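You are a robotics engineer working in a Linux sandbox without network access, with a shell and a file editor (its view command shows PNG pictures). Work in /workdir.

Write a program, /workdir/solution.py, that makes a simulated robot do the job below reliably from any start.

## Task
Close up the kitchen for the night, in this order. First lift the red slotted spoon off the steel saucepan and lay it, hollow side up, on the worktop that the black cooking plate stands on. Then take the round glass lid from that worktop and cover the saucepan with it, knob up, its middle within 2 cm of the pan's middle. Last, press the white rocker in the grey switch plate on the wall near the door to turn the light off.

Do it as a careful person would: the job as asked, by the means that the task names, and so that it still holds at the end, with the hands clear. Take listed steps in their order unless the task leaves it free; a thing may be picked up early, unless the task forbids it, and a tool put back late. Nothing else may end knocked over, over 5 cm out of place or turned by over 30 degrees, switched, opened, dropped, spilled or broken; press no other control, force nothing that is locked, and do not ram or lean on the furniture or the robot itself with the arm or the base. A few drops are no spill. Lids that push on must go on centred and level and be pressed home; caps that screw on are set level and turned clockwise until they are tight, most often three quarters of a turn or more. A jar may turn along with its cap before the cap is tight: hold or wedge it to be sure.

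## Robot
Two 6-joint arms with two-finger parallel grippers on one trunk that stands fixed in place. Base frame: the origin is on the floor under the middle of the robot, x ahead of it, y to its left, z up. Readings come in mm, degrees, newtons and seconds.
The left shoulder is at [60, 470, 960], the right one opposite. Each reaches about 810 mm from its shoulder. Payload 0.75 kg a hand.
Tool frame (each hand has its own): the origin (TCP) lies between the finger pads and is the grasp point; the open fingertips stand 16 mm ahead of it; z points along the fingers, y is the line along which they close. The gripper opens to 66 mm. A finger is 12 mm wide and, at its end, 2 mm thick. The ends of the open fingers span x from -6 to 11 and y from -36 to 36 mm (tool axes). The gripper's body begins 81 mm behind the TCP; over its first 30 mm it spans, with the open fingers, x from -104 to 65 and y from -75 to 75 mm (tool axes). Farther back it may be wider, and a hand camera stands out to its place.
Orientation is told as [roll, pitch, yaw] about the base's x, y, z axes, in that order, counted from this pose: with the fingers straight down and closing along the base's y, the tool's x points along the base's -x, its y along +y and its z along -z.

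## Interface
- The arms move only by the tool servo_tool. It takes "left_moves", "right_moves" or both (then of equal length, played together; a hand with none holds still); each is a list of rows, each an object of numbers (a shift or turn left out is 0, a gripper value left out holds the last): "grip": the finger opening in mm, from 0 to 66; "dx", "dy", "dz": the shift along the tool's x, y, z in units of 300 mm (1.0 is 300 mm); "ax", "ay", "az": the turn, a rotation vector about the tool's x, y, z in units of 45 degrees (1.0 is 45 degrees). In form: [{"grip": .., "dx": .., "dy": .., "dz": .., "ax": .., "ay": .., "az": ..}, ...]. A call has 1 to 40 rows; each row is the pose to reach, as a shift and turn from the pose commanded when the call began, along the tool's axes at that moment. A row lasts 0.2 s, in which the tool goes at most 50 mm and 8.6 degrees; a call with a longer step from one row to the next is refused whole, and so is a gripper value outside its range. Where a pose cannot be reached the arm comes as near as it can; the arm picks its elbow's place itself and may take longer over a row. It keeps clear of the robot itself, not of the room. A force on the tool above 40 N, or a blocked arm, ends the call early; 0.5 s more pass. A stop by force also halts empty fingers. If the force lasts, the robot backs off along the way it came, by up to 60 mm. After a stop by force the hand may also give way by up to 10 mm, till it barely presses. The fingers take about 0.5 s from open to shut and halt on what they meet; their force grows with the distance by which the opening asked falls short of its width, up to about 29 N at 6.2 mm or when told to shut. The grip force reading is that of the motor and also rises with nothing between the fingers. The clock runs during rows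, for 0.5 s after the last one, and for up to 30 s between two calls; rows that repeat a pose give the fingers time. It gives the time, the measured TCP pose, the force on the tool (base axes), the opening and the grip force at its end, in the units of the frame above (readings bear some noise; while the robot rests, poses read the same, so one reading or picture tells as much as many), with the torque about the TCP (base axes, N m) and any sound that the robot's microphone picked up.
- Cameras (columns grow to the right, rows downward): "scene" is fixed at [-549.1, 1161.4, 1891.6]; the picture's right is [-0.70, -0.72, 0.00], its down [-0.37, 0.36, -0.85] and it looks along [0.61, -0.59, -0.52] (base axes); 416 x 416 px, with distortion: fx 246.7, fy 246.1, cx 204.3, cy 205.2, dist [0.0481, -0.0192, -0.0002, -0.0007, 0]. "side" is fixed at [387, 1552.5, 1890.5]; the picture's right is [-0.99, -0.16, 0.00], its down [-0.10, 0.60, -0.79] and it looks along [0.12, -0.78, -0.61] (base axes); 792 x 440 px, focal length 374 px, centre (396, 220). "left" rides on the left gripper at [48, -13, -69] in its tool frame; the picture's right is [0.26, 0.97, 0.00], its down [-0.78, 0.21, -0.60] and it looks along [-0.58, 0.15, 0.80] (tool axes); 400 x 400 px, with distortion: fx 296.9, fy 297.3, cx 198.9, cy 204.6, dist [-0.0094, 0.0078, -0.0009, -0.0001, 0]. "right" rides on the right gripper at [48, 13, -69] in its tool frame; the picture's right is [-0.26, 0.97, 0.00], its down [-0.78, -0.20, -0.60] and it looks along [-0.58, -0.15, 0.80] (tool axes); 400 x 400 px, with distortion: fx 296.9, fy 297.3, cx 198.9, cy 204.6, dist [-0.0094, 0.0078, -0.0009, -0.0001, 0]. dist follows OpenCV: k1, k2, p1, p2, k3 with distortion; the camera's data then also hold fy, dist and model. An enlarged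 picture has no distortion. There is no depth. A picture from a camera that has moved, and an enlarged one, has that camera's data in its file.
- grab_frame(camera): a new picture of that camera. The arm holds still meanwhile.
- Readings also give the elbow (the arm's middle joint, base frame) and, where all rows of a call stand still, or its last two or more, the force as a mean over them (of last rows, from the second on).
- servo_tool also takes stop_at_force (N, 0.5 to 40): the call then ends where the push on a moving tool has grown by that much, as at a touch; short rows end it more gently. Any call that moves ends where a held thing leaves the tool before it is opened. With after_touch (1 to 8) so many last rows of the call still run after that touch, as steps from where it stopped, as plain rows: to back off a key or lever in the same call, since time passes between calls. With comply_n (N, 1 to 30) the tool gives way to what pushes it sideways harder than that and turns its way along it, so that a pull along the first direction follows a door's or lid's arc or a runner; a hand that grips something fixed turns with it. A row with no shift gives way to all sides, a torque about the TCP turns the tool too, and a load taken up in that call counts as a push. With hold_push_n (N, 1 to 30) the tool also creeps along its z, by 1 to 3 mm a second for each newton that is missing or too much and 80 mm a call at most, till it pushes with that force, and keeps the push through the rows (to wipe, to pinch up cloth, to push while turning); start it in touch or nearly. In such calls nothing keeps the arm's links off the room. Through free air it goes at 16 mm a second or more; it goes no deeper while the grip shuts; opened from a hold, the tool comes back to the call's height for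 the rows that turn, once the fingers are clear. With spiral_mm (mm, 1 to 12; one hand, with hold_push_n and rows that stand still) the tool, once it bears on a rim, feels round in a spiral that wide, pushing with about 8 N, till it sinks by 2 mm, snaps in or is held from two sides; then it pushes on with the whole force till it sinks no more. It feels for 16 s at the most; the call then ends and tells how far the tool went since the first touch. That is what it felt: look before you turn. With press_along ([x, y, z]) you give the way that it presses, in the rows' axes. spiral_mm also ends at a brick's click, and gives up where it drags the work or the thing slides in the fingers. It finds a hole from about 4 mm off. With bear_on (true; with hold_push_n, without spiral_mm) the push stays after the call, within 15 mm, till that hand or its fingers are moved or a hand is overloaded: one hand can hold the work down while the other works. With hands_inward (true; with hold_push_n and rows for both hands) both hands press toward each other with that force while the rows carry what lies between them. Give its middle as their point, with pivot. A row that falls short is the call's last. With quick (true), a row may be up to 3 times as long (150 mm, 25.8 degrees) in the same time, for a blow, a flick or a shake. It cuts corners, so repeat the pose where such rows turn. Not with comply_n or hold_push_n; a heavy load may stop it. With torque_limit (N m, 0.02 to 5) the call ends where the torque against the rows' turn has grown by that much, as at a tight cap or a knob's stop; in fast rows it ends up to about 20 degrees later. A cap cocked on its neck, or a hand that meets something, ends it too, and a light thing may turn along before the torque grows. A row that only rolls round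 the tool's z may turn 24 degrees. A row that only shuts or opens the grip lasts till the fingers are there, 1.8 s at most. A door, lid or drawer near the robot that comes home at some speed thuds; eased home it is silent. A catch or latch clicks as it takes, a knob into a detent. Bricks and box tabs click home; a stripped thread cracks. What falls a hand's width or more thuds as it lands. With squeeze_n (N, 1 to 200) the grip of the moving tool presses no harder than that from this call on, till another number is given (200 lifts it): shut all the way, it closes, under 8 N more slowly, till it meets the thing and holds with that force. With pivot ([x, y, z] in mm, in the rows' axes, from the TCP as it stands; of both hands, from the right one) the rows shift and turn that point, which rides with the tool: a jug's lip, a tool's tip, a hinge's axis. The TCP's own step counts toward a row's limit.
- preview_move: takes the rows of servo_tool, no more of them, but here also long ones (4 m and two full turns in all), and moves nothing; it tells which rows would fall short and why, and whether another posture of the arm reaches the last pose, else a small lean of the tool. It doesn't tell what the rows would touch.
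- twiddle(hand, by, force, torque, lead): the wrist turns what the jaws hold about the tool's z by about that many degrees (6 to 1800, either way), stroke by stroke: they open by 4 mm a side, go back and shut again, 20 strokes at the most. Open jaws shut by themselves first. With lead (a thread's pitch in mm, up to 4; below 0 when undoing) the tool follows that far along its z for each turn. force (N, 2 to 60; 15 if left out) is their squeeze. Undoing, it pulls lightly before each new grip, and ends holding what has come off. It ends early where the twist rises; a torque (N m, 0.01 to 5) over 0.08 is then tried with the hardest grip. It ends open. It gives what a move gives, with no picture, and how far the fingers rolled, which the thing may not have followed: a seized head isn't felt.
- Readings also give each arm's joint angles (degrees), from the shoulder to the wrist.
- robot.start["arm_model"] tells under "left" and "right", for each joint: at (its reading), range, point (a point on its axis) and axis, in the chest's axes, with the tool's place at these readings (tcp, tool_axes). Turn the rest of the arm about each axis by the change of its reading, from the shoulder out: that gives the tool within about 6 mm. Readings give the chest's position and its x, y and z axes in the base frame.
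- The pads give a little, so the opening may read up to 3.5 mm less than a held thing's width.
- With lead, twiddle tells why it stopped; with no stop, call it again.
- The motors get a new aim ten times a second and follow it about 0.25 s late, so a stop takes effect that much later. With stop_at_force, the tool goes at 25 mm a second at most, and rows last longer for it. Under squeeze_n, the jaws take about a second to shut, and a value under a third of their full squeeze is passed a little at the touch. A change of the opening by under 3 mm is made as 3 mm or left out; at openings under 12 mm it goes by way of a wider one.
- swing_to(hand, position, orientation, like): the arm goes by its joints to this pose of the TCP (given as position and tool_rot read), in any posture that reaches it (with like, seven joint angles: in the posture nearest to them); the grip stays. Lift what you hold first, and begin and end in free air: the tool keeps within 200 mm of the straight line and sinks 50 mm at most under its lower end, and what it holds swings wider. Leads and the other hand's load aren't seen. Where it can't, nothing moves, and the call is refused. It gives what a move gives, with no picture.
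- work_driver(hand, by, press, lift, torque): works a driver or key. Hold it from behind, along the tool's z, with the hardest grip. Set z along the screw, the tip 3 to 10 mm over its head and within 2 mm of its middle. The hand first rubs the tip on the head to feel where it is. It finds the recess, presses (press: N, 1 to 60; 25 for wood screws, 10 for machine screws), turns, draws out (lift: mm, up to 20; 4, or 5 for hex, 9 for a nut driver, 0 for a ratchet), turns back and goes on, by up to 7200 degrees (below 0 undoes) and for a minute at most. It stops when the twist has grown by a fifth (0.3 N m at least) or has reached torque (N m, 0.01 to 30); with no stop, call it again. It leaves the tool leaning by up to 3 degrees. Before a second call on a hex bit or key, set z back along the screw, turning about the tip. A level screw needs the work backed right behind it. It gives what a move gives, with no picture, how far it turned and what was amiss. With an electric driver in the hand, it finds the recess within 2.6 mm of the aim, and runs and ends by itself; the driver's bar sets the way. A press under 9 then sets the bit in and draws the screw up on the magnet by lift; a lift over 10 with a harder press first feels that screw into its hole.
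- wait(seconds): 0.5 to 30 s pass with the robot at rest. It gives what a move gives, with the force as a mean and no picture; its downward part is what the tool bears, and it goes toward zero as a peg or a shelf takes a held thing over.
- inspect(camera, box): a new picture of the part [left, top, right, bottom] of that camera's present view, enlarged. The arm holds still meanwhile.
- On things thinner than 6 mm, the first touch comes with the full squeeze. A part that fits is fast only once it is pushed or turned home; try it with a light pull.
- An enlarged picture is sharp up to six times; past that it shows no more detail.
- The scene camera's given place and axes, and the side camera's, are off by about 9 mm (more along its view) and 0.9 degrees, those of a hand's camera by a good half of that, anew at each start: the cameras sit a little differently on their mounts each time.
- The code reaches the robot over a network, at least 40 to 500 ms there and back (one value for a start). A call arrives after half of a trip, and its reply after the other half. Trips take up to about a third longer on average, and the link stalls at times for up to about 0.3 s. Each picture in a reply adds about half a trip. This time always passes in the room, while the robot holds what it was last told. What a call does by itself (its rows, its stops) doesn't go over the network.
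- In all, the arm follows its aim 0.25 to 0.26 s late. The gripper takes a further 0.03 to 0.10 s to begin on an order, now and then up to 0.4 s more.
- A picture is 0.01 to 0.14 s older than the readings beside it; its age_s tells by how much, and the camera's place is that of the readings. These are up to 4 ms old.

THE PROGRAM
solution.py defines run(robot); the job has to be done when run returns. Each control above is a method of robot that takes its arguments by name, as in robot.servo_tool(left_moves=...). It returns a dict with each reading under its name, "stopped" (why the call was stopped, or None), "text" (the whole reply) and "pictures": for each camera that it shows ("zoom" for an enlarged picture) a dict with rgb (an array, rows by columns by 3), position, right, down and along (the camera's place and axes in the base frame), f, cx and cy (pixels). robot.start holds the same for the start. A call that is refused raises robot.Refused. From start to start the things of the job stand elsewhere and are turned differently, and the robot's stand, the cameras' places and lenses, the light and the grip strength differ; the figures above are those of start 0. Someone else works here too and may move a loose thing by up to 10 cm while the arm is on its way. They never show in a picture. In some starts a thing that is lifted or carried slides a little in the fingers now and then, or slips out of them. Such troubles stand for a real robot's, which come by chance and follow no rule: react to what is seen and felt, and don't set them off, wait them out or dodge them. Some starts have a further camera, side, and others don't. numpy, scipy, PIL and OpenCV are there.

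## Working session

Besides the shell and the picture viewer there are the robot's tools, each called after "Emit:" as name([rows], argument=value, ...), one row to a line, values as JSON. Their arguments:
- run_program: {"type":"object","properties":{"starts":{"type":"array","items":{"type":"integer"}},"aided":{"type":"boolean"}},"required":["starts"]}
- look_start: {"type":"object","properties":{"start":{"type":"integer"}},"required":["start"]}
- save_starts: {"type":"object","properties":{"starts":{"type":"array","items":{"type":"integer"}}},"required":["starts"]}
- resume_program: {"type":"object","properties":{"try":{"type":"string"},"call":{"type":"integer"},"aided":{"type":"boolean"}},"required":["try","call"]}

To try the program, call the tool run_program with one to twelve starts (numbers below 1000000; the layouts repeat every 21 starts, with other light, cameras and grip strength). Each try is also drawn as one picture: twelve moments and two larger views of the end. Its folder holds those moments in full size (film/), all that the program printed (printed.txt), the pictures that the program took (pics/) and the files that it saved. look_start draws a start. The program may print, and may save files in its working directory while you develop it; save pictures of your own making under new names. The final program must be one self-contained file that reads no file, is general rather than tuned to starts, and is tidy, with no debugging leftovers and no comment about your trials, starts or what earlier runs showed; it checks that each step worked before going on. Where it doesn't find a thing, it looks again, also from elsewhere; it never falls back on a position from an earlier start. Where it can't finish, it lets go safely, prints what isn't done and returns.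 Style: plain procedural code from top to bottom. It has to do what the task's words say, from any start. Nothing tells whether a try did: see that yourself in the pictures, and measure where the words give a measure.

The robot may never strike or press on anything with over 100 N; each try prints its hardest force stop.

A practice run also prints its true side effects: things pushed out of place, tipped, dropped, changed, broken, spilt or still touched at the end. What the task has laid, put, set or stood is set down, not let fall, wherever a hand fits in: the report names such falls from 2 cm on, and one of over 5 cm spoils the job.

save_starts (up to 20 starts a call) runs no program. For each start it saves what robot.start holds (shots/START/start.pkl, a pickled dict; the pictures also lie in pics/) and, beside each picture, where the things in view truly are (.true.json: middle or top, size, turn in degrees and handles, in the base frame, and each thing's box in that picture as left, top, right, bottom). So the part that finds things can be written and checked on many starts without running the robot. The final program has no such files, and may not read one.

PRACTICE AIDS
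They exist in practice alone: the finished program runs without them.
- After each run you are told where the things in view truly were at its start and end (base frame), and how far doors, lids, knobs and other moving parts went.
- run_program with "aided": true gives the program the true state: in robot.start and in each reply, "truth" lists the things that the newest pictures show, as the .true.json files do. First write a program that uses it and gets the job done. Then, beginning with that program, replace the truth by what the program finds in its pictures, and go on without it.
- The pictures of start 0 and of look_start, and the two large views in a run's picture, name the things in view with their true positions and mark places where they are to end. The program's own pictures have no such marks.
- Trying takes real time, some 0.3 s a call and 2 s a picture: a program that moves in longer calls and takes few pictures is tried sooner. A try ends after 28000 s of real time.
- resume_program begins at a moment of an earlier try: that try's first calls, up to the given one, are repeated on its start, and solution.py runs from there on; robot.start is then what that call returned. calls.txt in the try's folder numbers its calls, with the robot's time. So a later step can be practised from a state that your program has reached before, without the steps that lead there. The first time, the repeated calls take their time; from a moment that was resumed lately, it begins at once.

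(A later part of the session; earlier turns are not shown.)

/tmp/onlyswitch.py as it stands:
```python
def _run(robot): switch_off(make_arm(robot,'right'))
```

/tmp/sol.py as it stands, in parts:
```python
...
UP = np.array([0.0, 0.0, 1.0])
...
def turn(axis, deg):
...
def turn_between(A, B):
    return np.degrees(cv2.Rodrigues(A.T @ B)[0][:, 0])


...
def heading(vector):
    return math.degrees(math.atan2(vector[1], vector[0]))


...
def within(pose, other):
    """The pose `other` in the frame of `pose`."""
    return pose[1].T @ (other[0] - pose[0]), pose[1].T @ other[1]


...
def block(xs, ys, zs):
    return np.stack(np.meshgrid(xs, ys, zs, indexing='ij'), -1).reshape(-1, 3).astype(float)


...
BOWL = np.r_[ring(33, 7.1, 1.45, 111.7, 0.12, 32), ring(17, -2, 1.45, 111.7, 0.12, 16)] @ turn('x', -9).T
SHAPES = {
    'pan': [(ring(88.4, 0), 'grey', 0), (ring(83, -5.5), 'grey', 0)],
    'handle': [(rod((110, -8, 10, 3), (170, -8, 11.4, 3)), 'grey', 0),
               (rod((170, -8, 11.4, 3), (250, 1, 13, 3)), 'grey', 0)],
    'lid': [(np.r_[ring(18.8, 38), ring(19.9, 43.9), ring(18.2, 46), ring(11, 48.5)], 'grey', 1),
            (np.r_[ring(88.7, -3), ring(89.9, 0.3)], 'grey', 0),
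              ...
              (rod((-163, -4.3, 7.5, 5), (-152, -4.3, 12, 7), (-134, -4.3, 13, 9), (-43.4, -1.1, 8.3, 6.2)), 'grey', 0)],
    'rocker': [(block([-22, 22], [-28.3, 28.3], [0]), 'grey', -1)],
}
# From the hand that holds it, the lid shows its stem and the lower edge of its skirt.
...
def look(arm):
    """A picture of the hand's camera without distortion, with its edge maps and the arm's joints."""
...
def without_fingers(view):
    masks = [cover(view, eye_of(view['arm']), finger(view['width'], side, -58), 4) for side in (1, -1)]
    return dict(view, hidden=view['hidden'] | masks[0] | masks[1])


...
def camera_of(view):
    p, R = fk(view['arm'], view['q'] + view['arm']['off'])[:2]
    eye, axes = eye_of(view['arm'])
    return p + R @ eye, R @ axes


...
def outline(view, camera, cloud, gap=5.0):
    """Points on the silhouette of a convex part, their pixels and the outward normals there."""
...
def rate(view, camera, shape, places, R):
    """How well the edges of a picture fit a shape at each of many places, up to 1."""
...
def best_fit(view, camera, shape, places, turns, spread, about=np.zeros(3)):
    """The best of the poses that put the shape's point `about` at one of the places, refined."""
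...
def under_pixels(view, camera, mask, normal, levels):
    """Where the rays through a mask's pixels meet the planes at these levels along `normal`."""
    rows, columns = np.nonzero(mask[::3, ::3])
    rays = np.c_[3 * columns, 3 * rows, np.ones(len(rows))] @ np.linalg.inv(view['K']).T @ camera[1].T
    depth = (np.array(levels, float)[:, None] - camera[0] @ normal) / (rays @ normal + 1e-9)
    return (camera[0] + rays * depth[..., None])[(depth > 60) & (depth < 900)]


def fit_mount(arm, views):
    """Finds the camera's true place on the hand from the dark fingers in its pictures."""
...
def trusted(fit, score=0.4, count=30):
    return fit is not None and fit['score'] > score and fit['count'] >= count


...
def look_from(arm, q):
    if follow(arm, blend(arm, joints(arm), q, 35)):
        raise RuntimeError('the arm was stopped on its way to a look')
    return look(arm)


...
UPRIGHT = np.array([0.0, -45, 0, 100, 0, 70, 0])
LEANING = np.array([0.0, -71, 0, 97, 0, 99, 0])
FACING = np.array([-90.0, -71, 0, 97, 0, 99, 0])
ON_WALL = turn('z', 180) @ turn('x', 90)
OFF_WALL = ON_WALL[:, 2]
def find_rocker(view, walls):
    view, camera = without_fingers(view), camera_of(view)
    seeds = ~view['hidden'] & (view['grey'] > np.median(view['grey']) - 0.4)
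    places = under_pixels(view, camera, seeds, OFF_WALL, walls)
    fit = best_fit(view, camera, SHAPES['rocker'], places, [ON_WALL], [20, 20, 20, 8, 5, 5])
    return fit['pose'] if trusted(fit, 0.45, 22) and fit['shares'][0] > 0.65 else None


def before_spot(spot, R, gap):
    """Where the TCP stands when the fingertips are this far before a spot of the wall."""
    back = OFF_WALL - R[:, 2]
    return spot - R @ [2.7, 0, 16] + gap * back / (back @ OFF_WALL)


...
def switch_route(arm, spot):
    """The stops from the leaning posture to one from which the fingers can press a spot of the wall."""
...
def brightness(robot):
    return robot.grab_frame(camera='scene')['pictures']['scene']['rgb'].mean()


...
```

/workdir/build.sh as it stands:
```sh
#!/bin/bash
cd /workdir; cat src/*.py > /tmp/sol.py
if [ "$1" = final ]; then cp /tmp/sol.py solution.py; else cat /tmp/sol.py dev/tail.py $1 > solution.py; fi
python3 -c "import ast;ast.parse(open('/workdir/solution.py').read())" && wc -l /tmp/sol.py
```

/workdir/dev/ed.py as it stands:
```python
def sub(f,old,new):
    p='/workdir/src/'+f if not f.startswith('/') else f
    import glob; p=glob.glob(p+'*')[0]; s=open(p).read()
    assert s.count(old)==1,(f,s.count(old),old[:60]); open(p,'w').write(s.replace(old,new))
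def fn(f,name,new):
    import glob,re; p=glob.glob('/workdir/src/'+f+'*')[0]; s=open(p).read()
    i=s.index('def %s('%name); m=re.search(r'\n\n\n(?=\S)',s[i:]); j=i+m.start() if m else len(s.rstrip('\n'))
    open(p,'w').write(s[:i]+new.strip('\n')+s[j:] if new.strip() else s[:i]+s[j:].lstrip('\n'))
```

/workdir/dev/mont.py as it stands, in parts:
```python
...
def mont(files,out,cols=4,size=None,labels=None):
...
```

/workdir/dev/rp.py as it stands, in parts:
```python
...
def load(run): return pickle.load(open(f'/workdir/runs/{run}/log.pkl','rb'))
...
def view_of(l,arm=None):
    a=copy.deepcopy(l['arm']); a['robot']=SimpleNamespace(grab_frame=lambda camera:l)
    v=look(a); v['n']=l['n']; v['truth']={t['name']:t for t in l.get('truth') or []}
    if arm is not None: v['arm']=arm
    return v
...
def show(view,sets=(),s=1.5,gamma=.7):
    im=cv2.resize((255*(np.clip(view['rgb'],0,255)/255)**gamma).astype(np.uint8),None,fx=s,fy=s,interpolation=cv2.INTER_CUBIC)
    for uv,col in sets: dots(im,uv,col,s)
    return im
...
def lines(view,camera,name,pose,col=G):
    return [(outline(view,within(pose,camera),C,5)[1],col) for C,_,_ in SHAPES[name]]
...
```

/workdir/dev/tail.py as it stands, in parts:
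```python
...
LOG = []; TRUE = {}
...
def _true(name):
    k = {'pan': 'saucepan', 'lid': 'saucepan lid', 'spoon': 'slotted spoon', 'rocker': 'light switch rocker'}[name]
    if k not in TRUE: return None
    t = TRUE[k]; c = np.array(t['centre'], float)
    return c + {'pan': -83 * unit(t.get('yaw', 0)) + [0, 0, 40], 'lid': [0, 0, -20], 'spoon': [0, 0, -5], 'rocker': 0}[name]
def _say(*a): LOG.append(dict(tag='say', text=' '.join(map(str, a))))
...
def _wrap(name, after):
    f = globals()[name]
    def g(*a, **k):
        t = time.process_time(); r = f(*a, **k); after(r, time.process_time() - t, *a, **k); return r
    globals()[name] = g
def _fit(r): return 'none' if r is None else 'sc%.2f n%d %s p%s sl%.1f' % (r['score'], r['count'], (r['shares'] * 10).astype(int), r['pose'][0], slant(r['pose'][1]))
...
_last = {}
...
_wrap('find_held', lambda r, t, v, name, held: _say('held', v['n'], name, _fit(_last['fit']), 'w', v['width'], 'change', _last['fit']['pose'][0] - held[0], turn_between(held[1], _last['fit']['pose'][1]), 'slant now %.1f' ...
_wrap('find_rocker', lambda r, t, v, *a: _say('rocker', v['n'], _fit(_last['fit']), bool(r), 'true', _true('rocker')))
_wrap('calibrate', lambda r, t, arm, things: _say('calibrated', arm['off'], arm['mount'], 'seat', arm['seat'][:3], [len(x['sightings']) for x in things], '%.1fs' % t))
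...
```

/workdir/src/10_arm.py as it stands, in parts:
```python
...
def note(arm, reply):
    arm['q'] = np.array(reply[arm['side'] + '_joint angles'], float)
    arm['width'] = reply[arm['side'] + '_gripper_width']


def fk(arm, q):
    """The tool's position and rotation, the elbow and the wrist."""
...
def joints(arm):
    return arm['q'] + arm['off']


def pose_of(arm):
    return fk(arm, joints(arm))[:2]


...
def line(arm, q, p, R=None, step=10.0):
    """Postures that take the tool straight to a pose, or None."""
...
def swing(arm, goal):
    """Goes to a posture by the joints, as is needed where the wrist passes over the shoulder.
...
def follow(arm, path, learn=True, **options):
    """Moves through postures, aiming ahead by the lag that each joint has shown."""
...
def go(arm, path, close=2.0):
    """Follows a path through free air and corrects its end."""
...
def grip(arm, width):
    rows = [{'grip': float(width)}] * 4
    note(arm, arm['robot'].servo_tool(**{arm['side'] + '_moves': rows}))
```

```bash
cd /workdir; for s in 1 5 17; do echo == $s; cat runs/017_start$s/trace.txt; done; cat dev/mont.py; cat > /tmp/v.py <<'E'
exec(open('/workdir/dev/rp.py').read())
ims=[]
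for s in (1,5,17):
    L=load(f'017_start{s}'); F=[l for l in L if l['tag']=='grab_frame' and 'arm' in l]
    for l in F[:3]:
        v=view_of(l); ims.append(show(v,s=1.1,gamma=1))
mont(ims,3,'/tmp/m.png')
E
python3 /tmp/v.py
```

```text
== 1
  !! refused 2 swing_to it found no way there; nothing moved [  0. -71.   0.  97.   0.  99.   0.]
rocker 7 sc0.70 n39 [9] p[ -11.9 -636.7 1254.1] sl96.7 True true [   0. -635. 1243.]
rocker 11 sc0.74 n78 [9] p[  -8.5 -638.2 1252.9] sl97.0 True true [   0. -635. 1243.]
rocker 15 sc0.73 n96 [9] p[  -6.8 -637.6 1252.2] sl98.2 True true [   0. -635. 1243.]
grip 0 -> 0.0 tcp [ -13.3 -594.3 1285.6]
EXP 9 [-6.9 12.4 -1.3] [0.0, -0.5, 10.4] 133.54566151997042 7.0
EXP 6 [-8.6  8.1 -0.8] [-3.7, 5.2, -0.6] 133.57338279709072 6.6
  !! call 22 None ['heard: click']
EXP 3 [-1.   3.9  0.8] None 0.3819842517258383 -6.9
EXP 0 [-0.   0.6  0.3] [-1.3, 30.5, 9.4] 0.38574026134122286 -7.0
  !! call 26 stopped in row 3 (right hand): the force on the tool passed its limit at 51 N (the readings are from after the stop); the commanded pose is now the measured one []
EXP -3 [ 0.3  1.3 -0.5] None 0.37926451553254437 -7.0
grip 66 -> 66.0 tcp [ -14.9 -594.  1284.5]
rocker 32 sc0.66 n98 [9] p[  -6.7 -638.  1252.5] sl85.8 True true [   0. -635. 1243.]
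EXP light 96.17885 7.726393 [ 8.2 -0.   1. ] [-4.2 -0.1  0.9]
== 5
  !! refused 2 swing_to it found no way there; nothing moved [  0. -71.   0.  97.   0.  99.   0.]
rocker 7 sc0.74 n36 [9] p[ -12.2 -725.2 1241. ] sl94.0 True true [   0. -735. 1243.]
  !! refused 10 swing_to it found no way there; nothing moved [ 25. -57.   0. 132. -97. 109.  74.]
rocker 17 sc0.53 n63 [9] p[  11.8 -697.2 1238.4] sl93.0 True true [   0. -735. 1243.]
rocker 19 sc0.43 n60 [7] p[  13.6 -700.8 1240.5] sl91.4 False true [   0. -735. 1243.]
grip 0 -> 0.0 tcp [  30.8 -653.5 1254.8]
EXP 9 [ 1.1  8.4 -1.4] [7.6, 2.2, 3.7] 136.80017643614397 7.0
EXP 6 [0.3 5.7 0.9] [-4.5, 9.3, -8.5] 136.80020340236686 7.0
EXP 3 [0.6 3.  0.4] [-1.2, 6.7, 4.3] 136.8031292375493 7.0
EXP 0 [ 0.8 -0.8 -1. ] [1.3, 6.2, -0.1] 136.8101077107988 7.0
EXP -3 [-0.7 -2.7  0.6] [-4.7, 9.4, -9.0] 136.82199018429486 7.0
EXP -6 [ 0.2 -5.7  0.8] [-3.1, 9.4, -7.8] 136.82252565643492 7.0
EXP -9 [ 0.4 -9.5  0.9] [-0.5, 7.3, -1.6] 136.81797606940336 7.0
EXP -12 [  0.3 -11.9  -0. ] [-7.4, 0.3, -1.3] 136.83326591777615 7.0
grip 66 -> 66.1 tcp [  29.8 -653.9 1253.6]
rocker 41 sc0.55 n75 [8] p[   8.8 -707.5 1246.4] sl86.4 True true [   0. -735. 1243.]
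EXP light 118.92935 115.65365 [3.  1.3 0.1] [-3.4 -5.5 -5.4]
== 17
  !! refused 2 swing_to it found no way there; nothing moved [  0. -71.   0.  97.   0.  99.   0.]
rocker 7 sc0.74 n39 [9] p[ 114.7 -735.8 1241. ] sl93.3 True true [ 100. -735. 1243.]
  !! refused 10 swing_to it found no way there; nothing moved [ 44. -51.   0. 130. -95. 103.  78.]
rocker 17 sc0.64 n50 [9] p[  97.2 -737.  1225.6] sl95.4 True true [ 100. -735. 1243.]
rocker 20 sc0.46 n70 [7] p[  96.  -739.2 1234.2] sl93.4 True true [ 100. -735. 1243.]
grip 0 -> 0.0 tcp [ 101.7 -691.7 1242.5]
EXP 9 [0.8 9.3 0.3] [-1.5, 8.1, -3.1] 106.31139823717949 7.0
EXP 6 [-0.7  5.8  0.3] [-1.5, 6.6, -2.1] 106.10774354351578 7.0
EXP 3 [-0.4  3.1  0.7] [-1.4, 6.7, -1.6] 106.10265270586785 6.2
  !! call 30 None ['heard: click']
EXP 0 [ 0.1  0.3 -1.7] None 0.8131529678254438 -6.9
EXP -3 [ 0.3 -1.7 -2.2] [5.3, 34.6, -8.4] 0.8199619391025641 -7.0
  !! call 34 stopped in row 3 (right hand): the force on the tool passed its limit at 47 N (the readings are from after the stop); the commanded pose is now the measured one []
EXP -6 [-2.5 -0.1 -0.7] None 0.8098919810157791 -7.0
grip 66 -> 66.0 tcp [ 101.1 -690.9 1242.2]
rocker 39 sc0.10 n8 [3] p[-117.  -741.5 1574.9] sl87.5 False true [ 100. -735. 1243.]
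EXP light 110.58819 1.0699173 [ 3.5 -1.8 -3.9] [0. 0. 0.]
import sys
from PIL import Image, ImageDraw
def mont(files,out,cols=4,size=None,labels=None):
    ims=[Image.open(f).convert('RGB') if isinstance(f,str) else Image.fromarray(f) for f in files]
    if size: ims=[i.resize((size,int(size*i.height/i.width)),Image.LANCZOS) for i in ims]
    w=max(i.width for i in ims);h=max(i.height for i in ims)
    rows=(len(ims)+cols-1)//cols
    M=Image.new('RGB',(w*cols,h*rows))
    for k,i in enumerate(ims):
        d=ImageDraw.Draw(i); d.text((3,3),labels[k] if labels else (files[k][-28:] if isinstance(files[k],str) else str(k)),fill=(255,255,0))
        M.paste(i,((k%cols)*w,(k//cols)*h))
    M.save(out)
if __name__=='__main__':
    mont(sys.argv[4:],sys.argv[1],int(sys.argv[2]),int(sys.argv[3]) or None)Traceback (most recent call last):
  File "/tmp/v.py", line 7, in <module>
    mont(ims,3,'/tmp/m.png')
    ~~~~^^^^^^^^^^^^^^^^^^^^
  File "/workdir/dev/mont.py", line 7, in mont
    rows=(len(ims)+cols-1)//cols
          ~~~~~~~~^~~~~
TypeError: unsupported operand type(s) for +: 'int' and 'str'
```

```bash
cd /workdir; sed -i "s#mont(ims,3,'/tmp/m.png')#mont(ims,'/tmp/m.png',3)#" /tmp/v.py; python3 /tmp/v.py
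```

```text
(no output)
```

View /tmp/m.png

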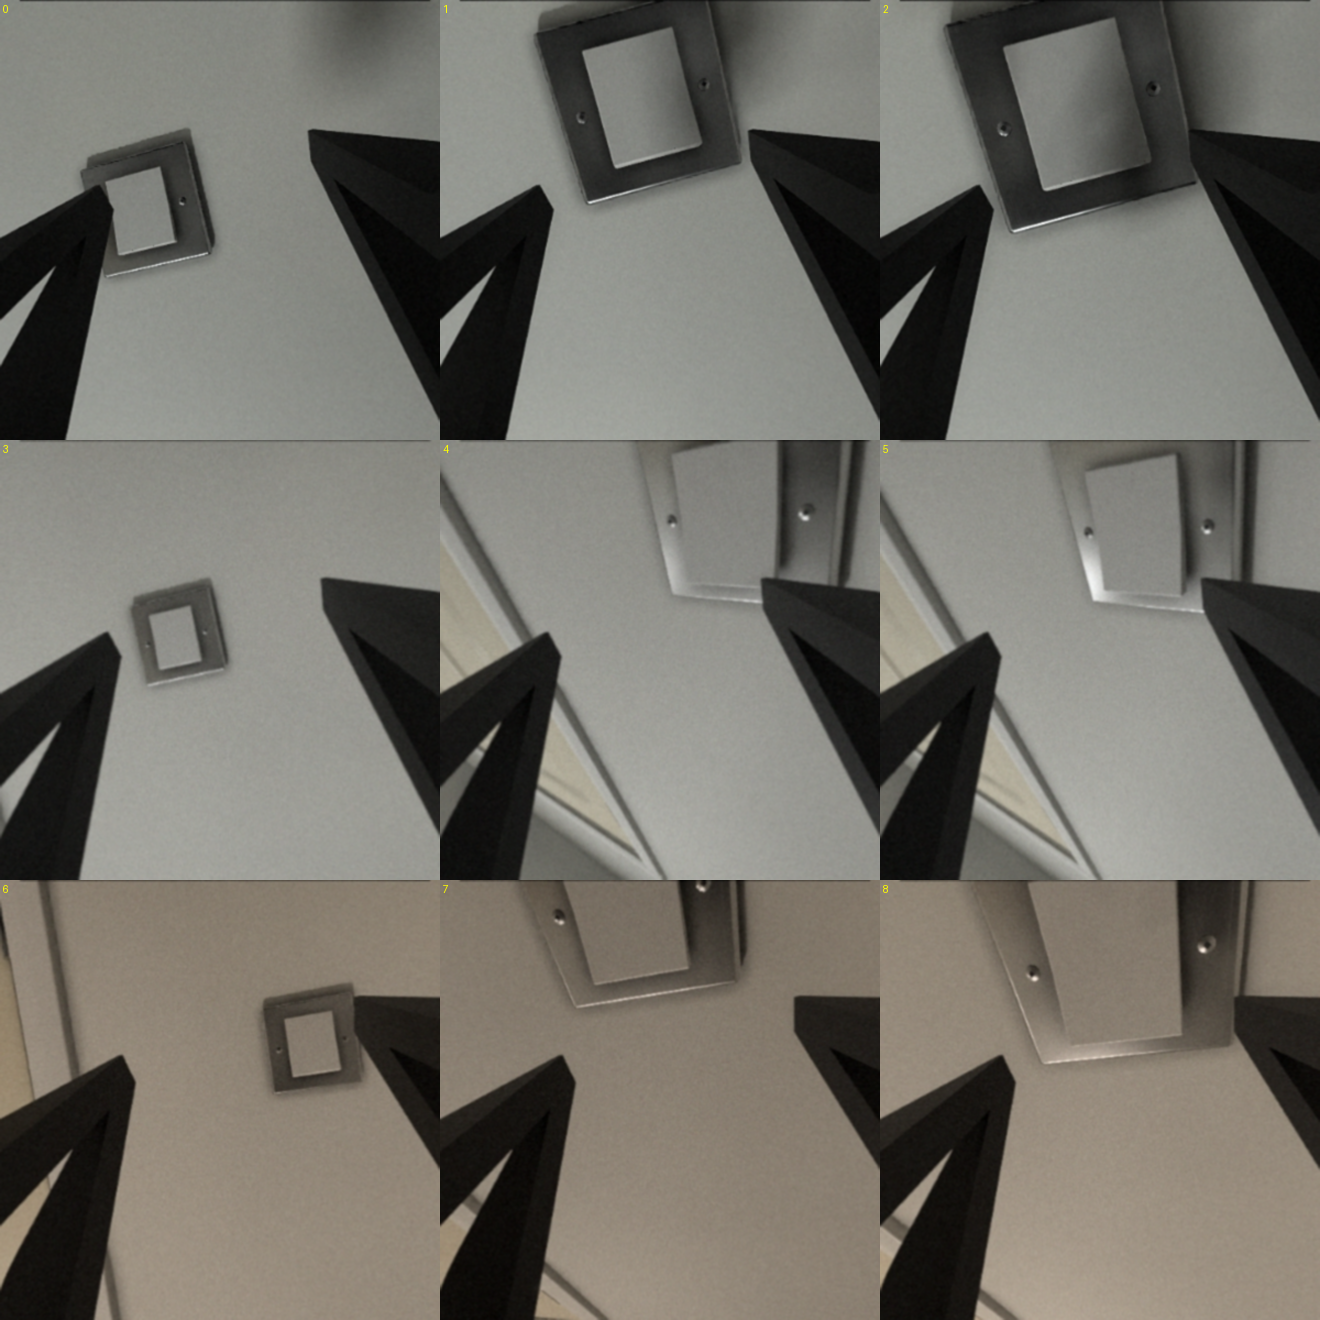

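```bash
cd /workdir; ls runs/017_start5 runs/017_start5/pics | head -40; python3 - <<'E'
import json,glob,pickle
seen=set()
for s in range(40):
    for f in glob.glob(f'shots/{s}/pics/*.true.json'):
        d=json.load(open(f))
        for t in (d if isinstance(d,list) else d.get('things',d)):
            if 'switch' in t['name'] and (s,t['name']) not in seen:
                seen.add((s,t['name']))
                if s<3: print(s,t)
                elif 'rocker' in t['name']: print(s,t.get('now'),end='; ')
L=pickle.load(open('runs/017_start17/log.pkl','rb'))
for l in L:
    if l.get('n')==30: print(l['text']); print(l.keys())
print(L[0]['arm_model']['right']['range'])
E
```

```text
runs/017_start5:
calls.txt
film
film.png
log.pkl
pics
printed.txt
solution.py
trace.txt

runs/017_start5/pics:
000_left.json
000_left.png
000_right.json
000_right.png
000_scene.json
000_scene.png
000_side.json
000_side.png
008_right.json
008_right.png
021_right.json
021_right.png
023_right.json
023_right.png
029_scene.json
029_scene.png
031_scene.json
031_scene.png
033_scene.json
033_scene.png
035_scene.json
035_scene.png
037_scene.json
037_scene.png
039_scene.json
039_scene.png
041_scene.json
041_scene.png
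043_scene.json
0 {'name': 'light switch rocker', 'centre': [50.0, -635.0, 1243.0], 'handles': [[50.0, -635.0, 1223.0]], 'moves': 'turns', 'axis': [-1.0, 0.0, 0.0], 'pivot': [50.0, -636.0, 1243.0], 'now': 7.0, 'shut_open': [-7.0, 7.0], 'box': [515, 76, 525, 86]}
1 {'name': 'light switch rocker', 'centre': [0.0, -635.0, 1243.0], 'handles': [[0.0, -635.0, 1223.0]], 'moves': 'turns', 'axis': [-1.0, 0.0, 0.0], 'pivot': [0.0, -636.0, 1243.0], 'now': 7.0, 'shut_open': [-7.0, 7.0], 'box': [626, 114, 637, 124]}
2 {'name': 'light switch rocker', 'centre': [0.0, -635.0, 1243.0], 'handles': [[0.0, -635.0, 1223.0]], 'moves': 'turns', 'axis': [-1.0, 0.0, 0.0], 'pivot': [0.0, -636.0, 1243.0], 'now': 7.0, 'shut_open': [-7.0, 7.0], 'box': [608, 155, 625, 175]}
3 7.0; 4 7.0; 5 7.0; 6 7.0; 7 7.0; 8 7.0; 9 7.0; 10 7.0; 11 7.0; 12 7.0; 13 7.0; 14 7.0; 15 7.0; 16 7.0; 17 7.0; 18 7.0; 19 7.0; 20 7.0; 21 7.0; 22 7.0; 23 7.0; 24 7.0; 25 7.0; 26 7.0; 27 7.0; 28 7.0; 29 7.0; 30 7.0; 31 7.0; 32 7.0; 33 7.0; 34 7.0; 35 7.0; 36 7.0; 37 7.0; 38 7.0; 39 7.0; time: 46.0
left_position: [300.3, 469.7, 1157.2]
left_tool_rot: [-0.1, 0.5, -0.1]
left_ft_force: [-0.6, -0.2, -0.7]
left_ft_torque: [0.0, 0.0, -0.01]
left_gripper_width: 66.0
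left_finger_force: 0.0
left_joint angles: [0.0, -19.2, 0.0, 90.9, 0.1, 108.8, -0.1]
left_elbow: [18.0, 470.1, 1263.2]
right_position: [98.9, -723.0, 1250.8]
right_tool_rot: [-177.6, -88.2, 77.6]
right_ft_force: [-0.6, 7.3, -4.9]
right_ft_torque: [-0.05, 0.01, -0.35]
right_gripper_width: 0.0
right_finger_force: 19.3
right_joint angles: [-37.5, -52.6, 0.0, 132.0, -86.4, 62.7, 78.8]
right_elbow: [-99.8, -347.0, 1190.2]
right joints allow a turn about the tool's z of: [90.0, -250.0]
chest position: [0.1, -0.1, 960.1]
chest axes: [[1.0, 0.0, 0.0], [0.0, 1.0, 0.0], [0.0, 0.0, 1.0]]
heard: click
dict_keys(['stopped', 'text', 'time', 'left_position', 'left_tool_rot', 'left_ft_force', 'left_ft_torque', 'left_gripper_width', 'left_finger_force', 'left_joint angles', 'left_elbow', 'right_position', 'right_tool_rot', 'right_ft_force', 'right_ft_torque', 'right_gripper_width', 'right_finger_force', 'right_joint angles', 'right_elbow', "right joints allow a turn about the tool's z of", 'chest position', 'chest axes', 'heard', 'truth', 'tag', 'kw', 'n'])
[[-175.0, 175.0], [-104.0, 70.0], [0.0, 0.0], [2.0, 178.0], [-175.0, 175.0], [-105.0, 126.0], [-175.0, 175.0]]
```

```bash
cd /workdir; cat > /tmp/v.py <<'E'
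exec(open('/workdir/dev/rp.py').read())
ims=[]
def plate(h,d): return block([-h,h],[-h,h],[-d])
V=[]
for run in ('017_start1','015_start1','017_start5','017_start17'):
    try: L=load(run)
    except Exception as e: print(e); continue
    F=[l for l in L if l['tag']=='grab_frame' and 'arm' in l]
    for l in F[:3 if run.endswith('t1') else 1]:
        v=view_of(l); r=find_rocker(v,np.arange(-760,-610,8))
        if r: V.append((without_fingers(v),r))
for v,r in V:
    c=camera_of(v); R=turn('z',heading(r[1][:,0]))@turn('x',90)
    best=max((rate(v,c,[(plate(h,d),'grey',0)],r[0]+block([0],[0],[0]),R)[0],h,d) for h in np.arange(38,48,.5) for d in np.arange(0,12,.5))
    print(v['n'],best)
    ims.append(show(v,lines(v,c,'rocker',r)+[(outline(v,within((r[0],R),c),plate(*best[1:]))[1],Rd)],s=1.1,gamma=1))
mont(ims[:6],'/tmp/m.png',3)
E
python3 /tmp/v.py
```

```text
7 (np.float64(0.45346476814963604), np.float64(43.0), np.float64(8.5))
11 (np.float64(0.651668972439236), np.float64(41.0), np.float64(6.0))
15 (np.float64(0.5816310102289374), np.float64(42.0), np.float64(8.0))
7 (np.float64(0.43806338921571386), np.float64(47.0), np.float64(8.5))
7 (np.float64(0.42928222566843033), np.float64(40.0), np.float64(1.5))
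```

View /tmp/m.png

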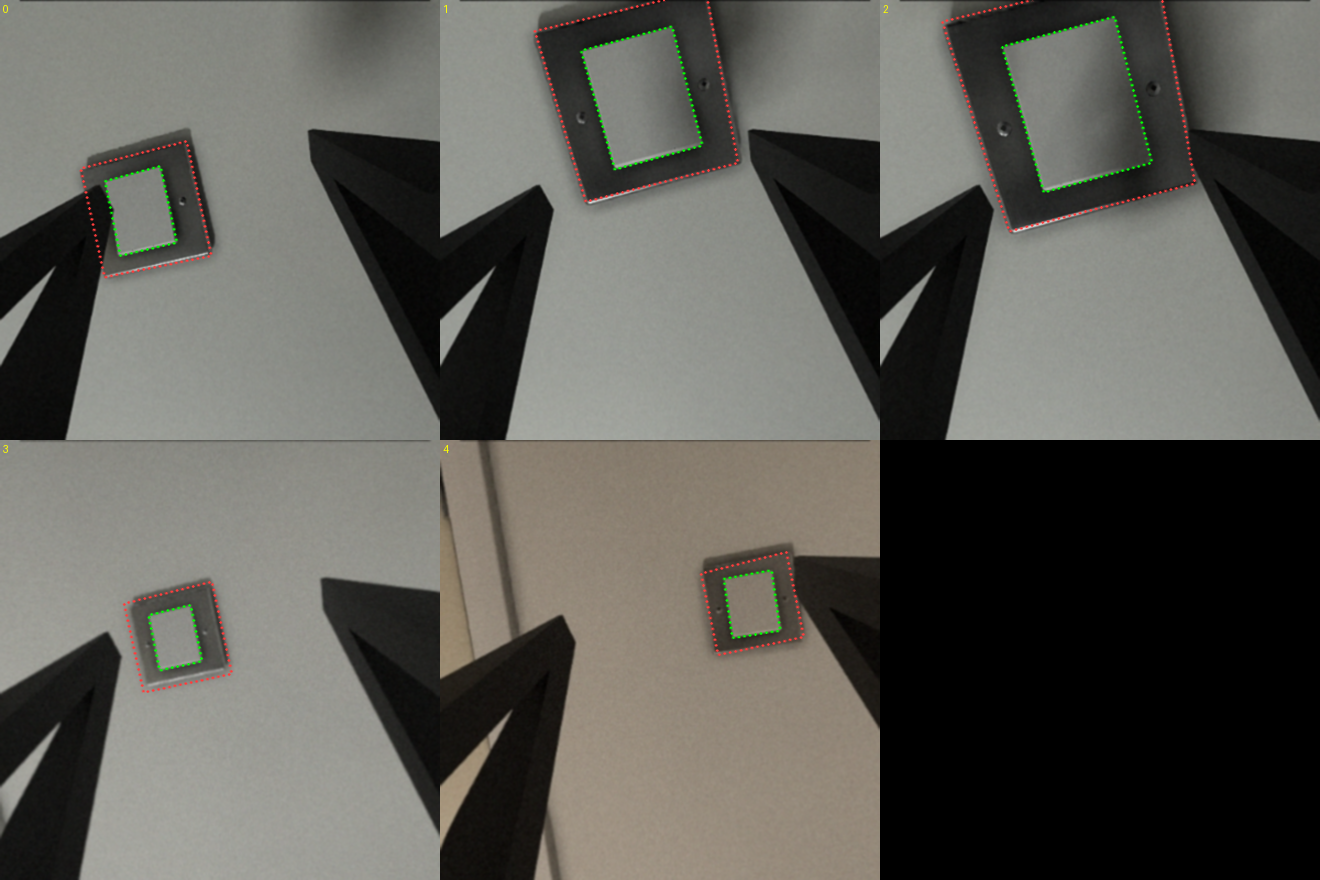

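```bash
cd /workdir; cat > /tmp/v.py <<'E'
exec(open('/workdir/dev/rp.py').read())
ims=[]
SHAPES['switch']=[(block([-22, 22], [-28.3, 28.3], [0])@turn('x',7).T, 'grey', 0),(block([-42.3,42.3],[-42.3,42.3],[-7.5]),'grey',0)]
for run in ('017_start1','017_start5','017_start17','016_start17','015_start5','015_start17'):
    L=load(run)
    F=[l for l in L if l['tag']=='grab_frame' and 'arm' in l]
    r=None
    for k,l in enumerate(F[:3]):
        v=without_fingers(view_of(l)); c=camera_of(v)
        if k==0:
            t=time.time()
            pl=under_pixels(v,c,~v['hidden'],OFF_WALL,-470-np.arange(80,400,14))
            f=best_fit(v,c,SHAPES['switch'],pl,[ON_WALL],[20,20,20,3,4,4]); r=f['pose']
        else:
            a=np.arange(-40,41,2.); pl=r[0]+block(a,np.arange(-21,22,3.),a)
            f=best_fit(v,c,SHAPES['switch'],pl,[ON_WALL],[10,10,10,3,4,4])
        print(run,v['n'],'sc%.2f'%f['score'],f['count'],f['shares'],f['pose'][0],turn_between(ON_WALL,f['pose'][1]))
        if k: ims.append(show(v,lines(v,c,'switch',f['pose']),s=.8,gamma=1))
mont(ims[:12],'/tmp/m.png',4)
E
python3 /tmp/v.py
```

```text
017_start1 7 sc0.66 62 [0.3 0.8] [ -16.8 -648.6 1249.8] [-2.1  0.3  1.3]
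017_start1 11 sc0.83 155 [0.8 0.8] [  -8.7 -641.6 1252.6] [-1.7  3.9  0.5]
017_start1 15 sc0.81 185 [0.9 0.9] [  -7.1 -639.4 1252.1] [-0.5  3.8  0.4]
017_start5 7 sc0.67 87 [0.9 0.8] [ -12.4 -727.6 1241.1] [-0.5  1.2  0.1]
017_start5 17 sc0.62 122 [0.8 0.9] [   1.5 -725.6 1248. ] [ 2.2  2.8 -0.2]
017_start5 19 sc0.56 126 [0.7 0.9] [   1.9 -728.  1251.1] [-1.1 -1.3 -1.6]
017_start17 7 sc0.73 55 [0.3 0.9] [ 123.9 -741.2 1236.7] [-3.1  3.9 -4. ]
017_start17 17 sc0.67 115 [0.9 0.9] [  97.2 -736.8 1225.6] [-3.  -0.8 -2.3]
017_start17 20 sc0.65 56 [0.9 0.9] [ 160.6 -747.6 1235.6] [-0.7 -0.2 -4.1]
```

View /tmp/m.png

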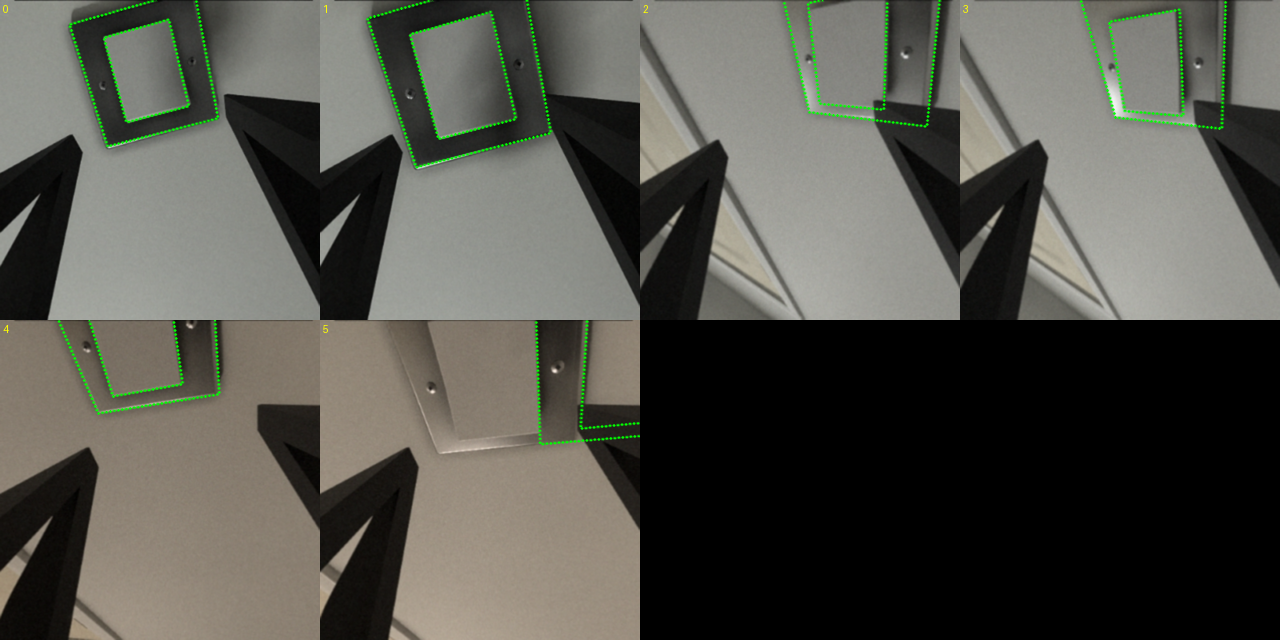

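```bash
cd /workdir; cat > /tmp/e.py <<'E'
exec(open('/workdir/dev/ed.py').read())
sub('20',"""    'rocker': [(block([-22, 22], [-28.3, 28.3], [0]), 'grey', -1)],
""","""    'rocker': [(ROCKER, 'grey', -1)],
    'switch': [(ROCKER @ turn('x', 7).T, 'grey', 0), (block([-42.3, 42.3], [-42.3, 42.3], [-7.5]), 'grey', 0)],
""")
sub('20',"SHAPES = {\n    'pan'","ROCKER = block([-22, 22], [-28.3, 28.3], [0])\nSHAPES = {\n    'pan'")
sub('10',"""    arm['width'] = reply[arm['side'] + '_gripper_width']
""","""    arm['width'] = reply[arm['side'] + '_gripper_width']
    arm['force'] = np.array(reply[arm['side'] + '_ft_force'], float)
    arm['heard'] = str(reply.get('heard'))
""")
fn('70','find_rocker','''
def find_rocker(arm):
    """Turns to the wall and looks along it for the white rocker. Gives its middle."""
    for q in (UPRIGHT, LEANING, FACING):
        swing(arm, q)
    views = []
    for turned, nod in ((0, 0), (-22, 0), (22, 0), (0, -18), (0, 15), (-45, 0), (45, 0)):
        views.append(look_from(arm, FACING + [turned, 0, 0, 0, 0, nod, 0]))
        fit_mount(arm, views)
        view, camera = without_fingers(views[-1]), camera_of(views[-1])
        seeds = ~view['hidden'] & (view['grey'] > np.median(view['grey']) - 0.4)
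        places = under_pixels(view, camera, seeds, OFF_WALL, arm['shoulder'][1] - np.arange(80, 400, 14))
        fit = best_fit(view, camera, SHAPES['rocker'], places, [ON_WALL], [20, 20, 20, 8, 5, 5])
        if trusted(fit, 0.45, 22) and fit['shares'][0] > 0.65:
            return fit['pose'][0]
    raise RuntimeError('the light switch was not found')


def sight_switch(arm, rocker, R):
    """The rocker's middle as seen from close by, where the plate may shine as bright as the rocker."""
    across = np.arange(-36, 37, 2.0)
    for gap, above in ((60, 40), (45, 25), (70, 55), (50, 10)):
        path = line(arm, joints(arm), before_spot(rocker + above * UP, R, gap), R)
        if path and not go(arm, path, 4):
            view = without_fingers(look(arm))
            places = rocker + block(across, np.arange(-21, 22, 3), across)
            fit = best_fit(view, camera_of(view), SHAPES['switch'], places, [ON_WALL], [10, 10, 10, 3, 4, 4])
            if trusted(fit, 0.45, 100):
                return fit['pose'][0]
    raise RuntimeError('the light switch was not seen from close by')
''')
fn('70','switch_off','''
def press(arm, spot, R):
    """Presses a spot of the wall in short steps till it clicks or stands firm. Tells whether it clicked."""
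    for gap in (35, 15):
        path = line(arm, joints(arm), before_spot(spot, R, gap), R, 5)
        if not path or go(arm, path, 1.5):
            return 'click' in arm['heard']
    for gap in np.arange(12, -20, -1.5):
        path = line(arm, joints(arm), before_spot(spot, R, 0) + gap * OFF_WALL, R)
        if not path or follow(arm, path, learn=False) or 'click' in arm['heard'] or arm['force'] @ OFF_WALL > 20:
            break
    return 'click' in arm['heard']


def switch_off(arm):
    lit = brightness(arm['robot'])
    rocker = find_rocker(arm)
    route = switch_route(arm, rocker + 16 * UP)
    for q in [LEANING] + route:
        swing(arm, q)
    R = fk(arm, route[-1])[1]
    for above in (16, 19, -16, 13):
        rocker = sight_switch(arm, rocker, R)
        grip(arm, 0)
        clicked = press(arm, rocker + above * UP, R)
        follow(arm, line(arm, joints(arm), before_spot(rocker + above * UP, R, 60), R) or route[-1:])
        grip(arm, 66)
        if brightness(arm['robot']) < 0.7 * lit:
            return
        if clicked:
            break
    raise RuntimeError('the light did not go out')
''')
E
python3 /tmp/e.py
python3 - <<'E'
s=open('/workdir/dev/tail.py').read()
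s=s.replace("_wrap('find_rocker', lambda r, t, v, *a: _say('rocker', v['n'], _fit(_last['fit']), bool(r), 'true', _true('rocker')))",
"""_wrap('find_rocker', lambda r, t, arm: _say('rocker', LOG[-1].get('n'), _fit(_last['fit']), 'true', _true('rocker')))
_wrap('sight_switch', lambda r, t, arm, *a: _say('switch', LOG[-1].get('n'), _fit(_last['fit']), arm['q'].round()))
_wrap('press', lambda r, t, arm, spot, R: _say('PRESS', r, pose_of(arm)[0] - before_spot(spot, R, 0), arm['force']))
_wrap('brightness', lambda r, t, *a: _say('brightness %.1f' % r))""")
open('/workdir/dev/tail.py','w').write(s)
E
./build.sh /tmp/onlyswitch.py
```

```text
1220 /tmp/sol.py
```

Emit:
run_program(starts=[0,1,3,5,8,10,17], aided=true)

```text
start 0: the program ran to its end; ended at 35 s after 29 calls; force stops 0; side effects: none; picture: runs/018_start0/film.png
truly, at the start (base frame, mm): slotted spoon middle [642.0, 442.0, 1078.0], turned 40.0 degrees; right sink unit worktop top [638.0, 678.0, 910.0], turned -90.0 degrees; saucepan lid middle [544.0, 987.0, 939.0], turned 55.0 degrees; saucepan middle [577.0, 456.0, 1024.0], turned -180.0 degrees; light switch rocker middle [50.0, -635.0, 1243.0], turned to 7.0 degrees (shut -7.0, open 7.0); induction plate heat dial middle [447.0, 420.0, 947.0], turned to 210.0 degrees (shut 210.0, open 0.0); induction plate middle [623.0, 500.0, 942.0], turned -90.0 degrees
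truly, at the end (base frame, mm): slotted spoon middle [642.0, 442.0, 1078.0], turned 40.0 degrees; right sink unit worktop top [638.0, 678.0, 910.0], turned -90.0 degrees; saucepan lid middle [544.0, 987.0, 939.0], turned 55.0 degrees; saucepan middle [577.0, 456.0, 1024.0], turned -180.0 degrees; light switch rocker middle [50.0, -635.0, 1243.0], turned to -6.9 degrees (shut -7.0, open 7.0); induction plate heat dial middle [447.0, 420.0, 947.0], turned to 210.0 degrees (shut 210.0, open 0.0); induction plate middle [623.0, 500.0, 942.0], turned -90.0 degrees
truly, parts that move: light switch rocker turns from -7 (shut) to 7 (open) degrees: 7 at the start, -6.9 to 7 on the way, -6.9 at the end; induction plate heat dial turns from 210 (shut) to 0 (open) degrees: 210 at the start, 210 to 210 on the way, 210 at the end

start 1: the program ran to its end; ended at 34 s after 26 calls; force stops 0; side effects: none; picture: runs/018_start1/film.png
truly, at the start (base frame, mm): slotted spoon middle [660.0, 509.0, 1078.0], turned 82.0 degrees; right sink unit worktop top [588.0, 678.0, 910.0], turned -90.0 degrees; saucepan lid middle [489.0, 989.0, 939.0], turned 8.0 degrees; saucepan middle [601.0, 476.0, 1024.0], turned -138.0 degrees; light switch rocker middle [0.0, -635.0, 1243.0], turned to 7.0 degrees (shut -7.0, open 7.0); induction plate heat dial middle [397.0, 420.0, 947.0], turned to 210.0 degrees (shut 210.0, open 0.0); induction plate middle [573.0, 500.0, 942.0], turned -90.0 degrees
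truly, at the end (base frame, mm): slotted spoon middle [660.0, 509.0, 1078.0], turned 82.0 degrees; right sink unit worktop top [588.0, 678.0, 910.0], turned -90.0 degrees; saucepan lid middle [489.0, 989.0, 939.0], turned 8.0 degrees; saucepan middle [601.0, 476.0, 1024.0], turned -138.0 degrees; light switch rocker middle [0.0, -635.0, 1243.0], turned to -6.9 degrees (shut -7.0, open 7.0); induction plate heat dial middle [397.0, 420.0, 947.0], turned to 210.0 degrees (shut 210.0, open 0.0); induction plate middle [573.0, 500.0, 942.0], turned -90.0 degrees
truly, parts that move: light switch rocker turns from -7 (shut) to 7 (open) degrees: 7 at the start, -6.9 to 7 on the way, -6.9 at the end; induction plate heat dial turns from 210 (shut) to 0 (open) degrees: 210 at the start, 210 to 210 on the way, 210 at the end

start 3: the program ran to its end; ended at 38 s after 28 calls; force stops 0; side effects: none; picture: runs/018_start3/film.png
truly, at the start (base frame, mm): slotted spoon middle [646.0, 471.0, 1078.0], turned 48.0 degrees; right sink unit worktop top [638.0, 628.0, 910.0], turned -90.0 degrees; saucepan lid middle [552.0, 905.0, 939.0], turned -23.0 degrees; saucepan middle [579.0, 477.0, 1024.0], turned -172.0 degrees; light switch rocker middle [50.0, -685.0, 1243.0], turned to 7.0 degrees (shut -7.0, open 7.0); induction plate middle [623.0, 450.0, 942.0], turned -90.0 degrees
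truly, at the end (base frame, mm): slotted spoon middle [646.0, 471.0, 1078.0], turned 48.0 degrees; right sink unit worktop top [638.0, 628.0, 910.0], turned -90.0 degrees; saucepan lid middle [552.0, 905.0, 939.0], turned -23.0 degrees; saucepan middle [579.0, 477.0, 1024.0], turned -172.0 degrees; light switch rocker middle [50.0, -685.0, 1243.0], turned to -6.9 degrees (shut -7.0, open 7.0); induction plate middle [623.0, 450.0, 942.0], turned -90.0 degrees
truly, parts that move: light switch rocker turns from -7 (shut) to 7 (open) degrees: 7 at the start, -6.9 to 7 on the way, -6.9 at the end

start 5: the program ran to its end; ended at 50 s after 36 calls; force stops 0; side effects: none; picture: runs/018_start5/film.png
truly, at the start (base frame, mm): slotted spoon middle [602.0, 350.0, 1078.0], turned 45.0 degrees; right sink unit worktop top [588.0, 578.0, 910.0], turned -90.0 degrees; saucepan lid middle [421.0, 812.0, 939.0], turned 144.0 degrees; saucepan middle [536.0, 359.0, 1024.0], turned -175.0 degrees; light switch rocker middle [0.0, -735.0, 1243.0], turned to 7.0 degrees (shut -7.0, open 7.0); induction plate heat dial middle [397.0, 320.0, 947.0], turned to 210.0 degrees (shut 210.0, open 0.0); induction plate middle [573.0, 400.0, 942.0], turned -90.0 degrees; top sink unit drawer middle [525.0, 521.0, 787.0], slid to 0.0 (shut 0.0, open 475.0)
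truly, at the end (base frame, mm): slotted spoon middle [602.0, 350.0, 1078.0], turned 45.0 degrees; right sink unit worktop top [588.0, 578.0, 910.0], turned -90.0 degrees; saucepan lid middle [421.0, 812.0, 939.0], turned 144.0 degrees; saucepan middle [536.0, 359.0, 1024.0], turned -175.0 degrees; light switch rocker middle [0.0, -735.0, 1243.0], turned to -7.0 degrees (shut -7.0, open 7.0); induction plate heat dial middle [397.0, 320.0, 947.0], turned to 210.0 degrees (shut 210.0, open 0.0); induction plate middle [573.0, 400.0, 942.0], turned -90.0 degrees; top sink unit drawer middle [525.0, 521.0, 787.0], slid to 0.0 (shut 0.0, open 475.0)
truly, parts that move: light switch rocker turns from -7 (shut) to 7 (open) degrees: 7 at the start, -7 to 7 on the way, -7 at the end; induction plate heat dial turns from 210 (shut) to 0 (open) degrees: 210 at the start, 210 to 210 on the way, 210 at the end; top sink unit drawer slides from 0 (shut) to 475 (open) mm: 0 at the start, 0 to 0 on the way, 0 at the end

start 8: the program ran to its end; ended at 40 s after 34 calls; force stops 0; side effects: none; picture: runs/018_start8/film.png
truly, at the start (base frame, mm): slotted spoon middle [690.0, 544.0, 1078.0], turned 149.0 degrees; right sink unit worktop top [688.0, 678.0, 910.0], turned -90.0 degrees; saucepan lid middle [565.0, 934.0, 939.0], turned -5.0 degrees; saucepan middle [697.0, 477.0, 1024.0], turned -71.0 degrees; light switch rocker middle [100.0, -635.0, 1243.0], turned to 7.0 degrees (shut -7.0, open 7.0); induction plate heat dial middle [497.0, 420.0, 947.0], turned to 210.0 degrees (shut 210.0, open 0.0); induction plate middle [673.0, 500.0, 942.0], turned -90.0 degrees
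truly, at the end (base frame, mm): slotted spoon middle [690.0, 544.0, 1078.0], turned 149.0 degrees; right sink unit worktop top [688.0, 678.0, 910.0], turned -90.0 degrees; saucepan lid middle [565.0, 934.0, 939.0], turned -5.0 degrees; saucepan middle [697.0, 477.0, 1024.0], turned -71.0 degrees; light switch rocker middle [100.0, -635.0, 1243.0], turned to -6.9 degrees (shut -7.0, open 7.0); induction plate heat dial middle [497.0, 420.0, 947.0], turned to 210.0 degrees (shut 210.0, open 0.0); induction plate middle [673.0, 500.0, 942.0], turned -90.0 degrees
truly, parts that move: light switch rocker turns from -7 (shut) to 7 (open) degrees: 7 at the start, -6.9 to 7 on the way, -6.9 at the end; induction plate heat dial turns from 210 (shut) to 0 (open) degrees: 210 at the start, 210 to 210 on the way, 210 at the end

start 10: the program ran to its end; ended at 35 s after 27 calls; force stops 0; side effects: none; picture: runs/018_start10/film.png
truly, at the start (base frame, mm): slotted spoon middle [565.0, 380.0, 1078.0], turned -5.0 degrees; right sink unit worktop top [588.0, 628.0, 910.0], turned -90.0 degrees; saucepan lid middle [389.0, 942.0, 939.0], turned -77.0 degrees; saucepan middle [529.0, 437.0, 1024.0], turned 135.0 degrees; light switch rocker middle [0.0, -685.0, 1243.0], turned to 7.0 degrees (shut -7.0, open 7.0); induction plate heat dial middle [397.0, 370.0, 947.0], turned to 210.0 degrees (shut 210.0, open 0.0); induction plate middle [573.0, 450.0, 942.0], turned -90.0 degrees; top sink unit drawer middle [525.0, 571.0, 787.0], slid to 0.0 (shut 0.0, open 475.0)
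truly, at the end (base frame, mm): slotted spoon middle [565.0, 380.0, 1078.0], turned -5.0 degrees; right sink unit worktop top [588.0, 628.0, 910.0], turned -90.0 degrees; saucepan lid middle [389.0, 942.0, 939.0], turned -77.0 degrees; saucepan middle [529.0, 437.0, 1024.0], turned 135.0 degrees; light switch rocker middle [0.0, -685.0, 1243.0], turned to -6.9 degrees (shut -7.0, open 7.0); induction plate heat dial middle [397.0, 370.0, 947.0], turned to 210.0 degrees (shut 210.0, open 0.0); induction plate middle [573.0, 450.0, 942.0], turned -90.0 degrees; top sink unit drawer middle [525.0, 571.0, 787.0], slid to 0.0 (shut 0.0, open 475.0)
truly, parts that move: light switch rocker turns from -7 (shut) to 7 (open) degrees: 7 at the start, -6.9 to 7 on the way, -6.9 at the end; induction plate heat dial turns from 210 (shut) to 0 (open) degrees: 210 at the start, 210 to 210 on the way, 210 at the end; top sink unit drawer slides from 0 (shut) to 475 (open) mm: 0 at the start, 0 to 0 on the way, 0 at the end

start 17: the program ran to its end; ended at 60 s after 40 calls; force stops 0; side effects: none; picture: runs/018_start17/film.png
truly, at the start (base frame, mm): slotted spoon middle [688.0, 358.0, 1078.0], turned 42.0 degrees; right sink unit worktop top [688.0, 578.0, 910.0], turned -90.0 degrees; saucepan lid middle [508.0, 883.0, 939.0], turned 27.0 degrees; saucepan middle [623.0, 371.0, 1024.0], turned -178.0 degrees; light switch rocker middle [100.0, -735.0, 1243.0], turned to 7.0 degrees (shut -7.0, open 7.0); induction plate heat dial middle [497.0, 320.0, 947.0], turned to 210.0 degrees (shut 210.0, open 0.0); induction plate middle [673.0, 400.0, 942.0], turned -90.0 degrees
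truly, at the end (base frame, mm): slotted spoon middle [688.0, 358.0, 1078.0], turned 42.0 degrees; right sink unit worktop top [688.0, 578.0, 910.0], turned -90.0 degrees; saucepan lid middle [508.0, 883.0, 939.0], turned 27.0 degrees; saucepan middle [623.0, 371.0, 1024.0], turned -178.0 degrees; light switch rocker middle [100.0, -735.0, 1243.0], turned to -7.0 degrees (shut -7.0, open 7.0); induction plate heat dial middle [497.0, 320.0, 947.0], turned to 210.0 degrees (shut 210.0, open 0.0); induction plate middle [673.0, 400.0, 942.0], turned -90.0 degrees
truly, parts that move: light switch rocker turns from -7 (shut) to 7 (open) degrees: 7 at the start, -7 to 7 on the way, -7 at the end; induction plate heat dial turns from 210 (shut) to 0 (open) degrees: 210 at the start, 210 to 210 on the way, 210 at the end
```

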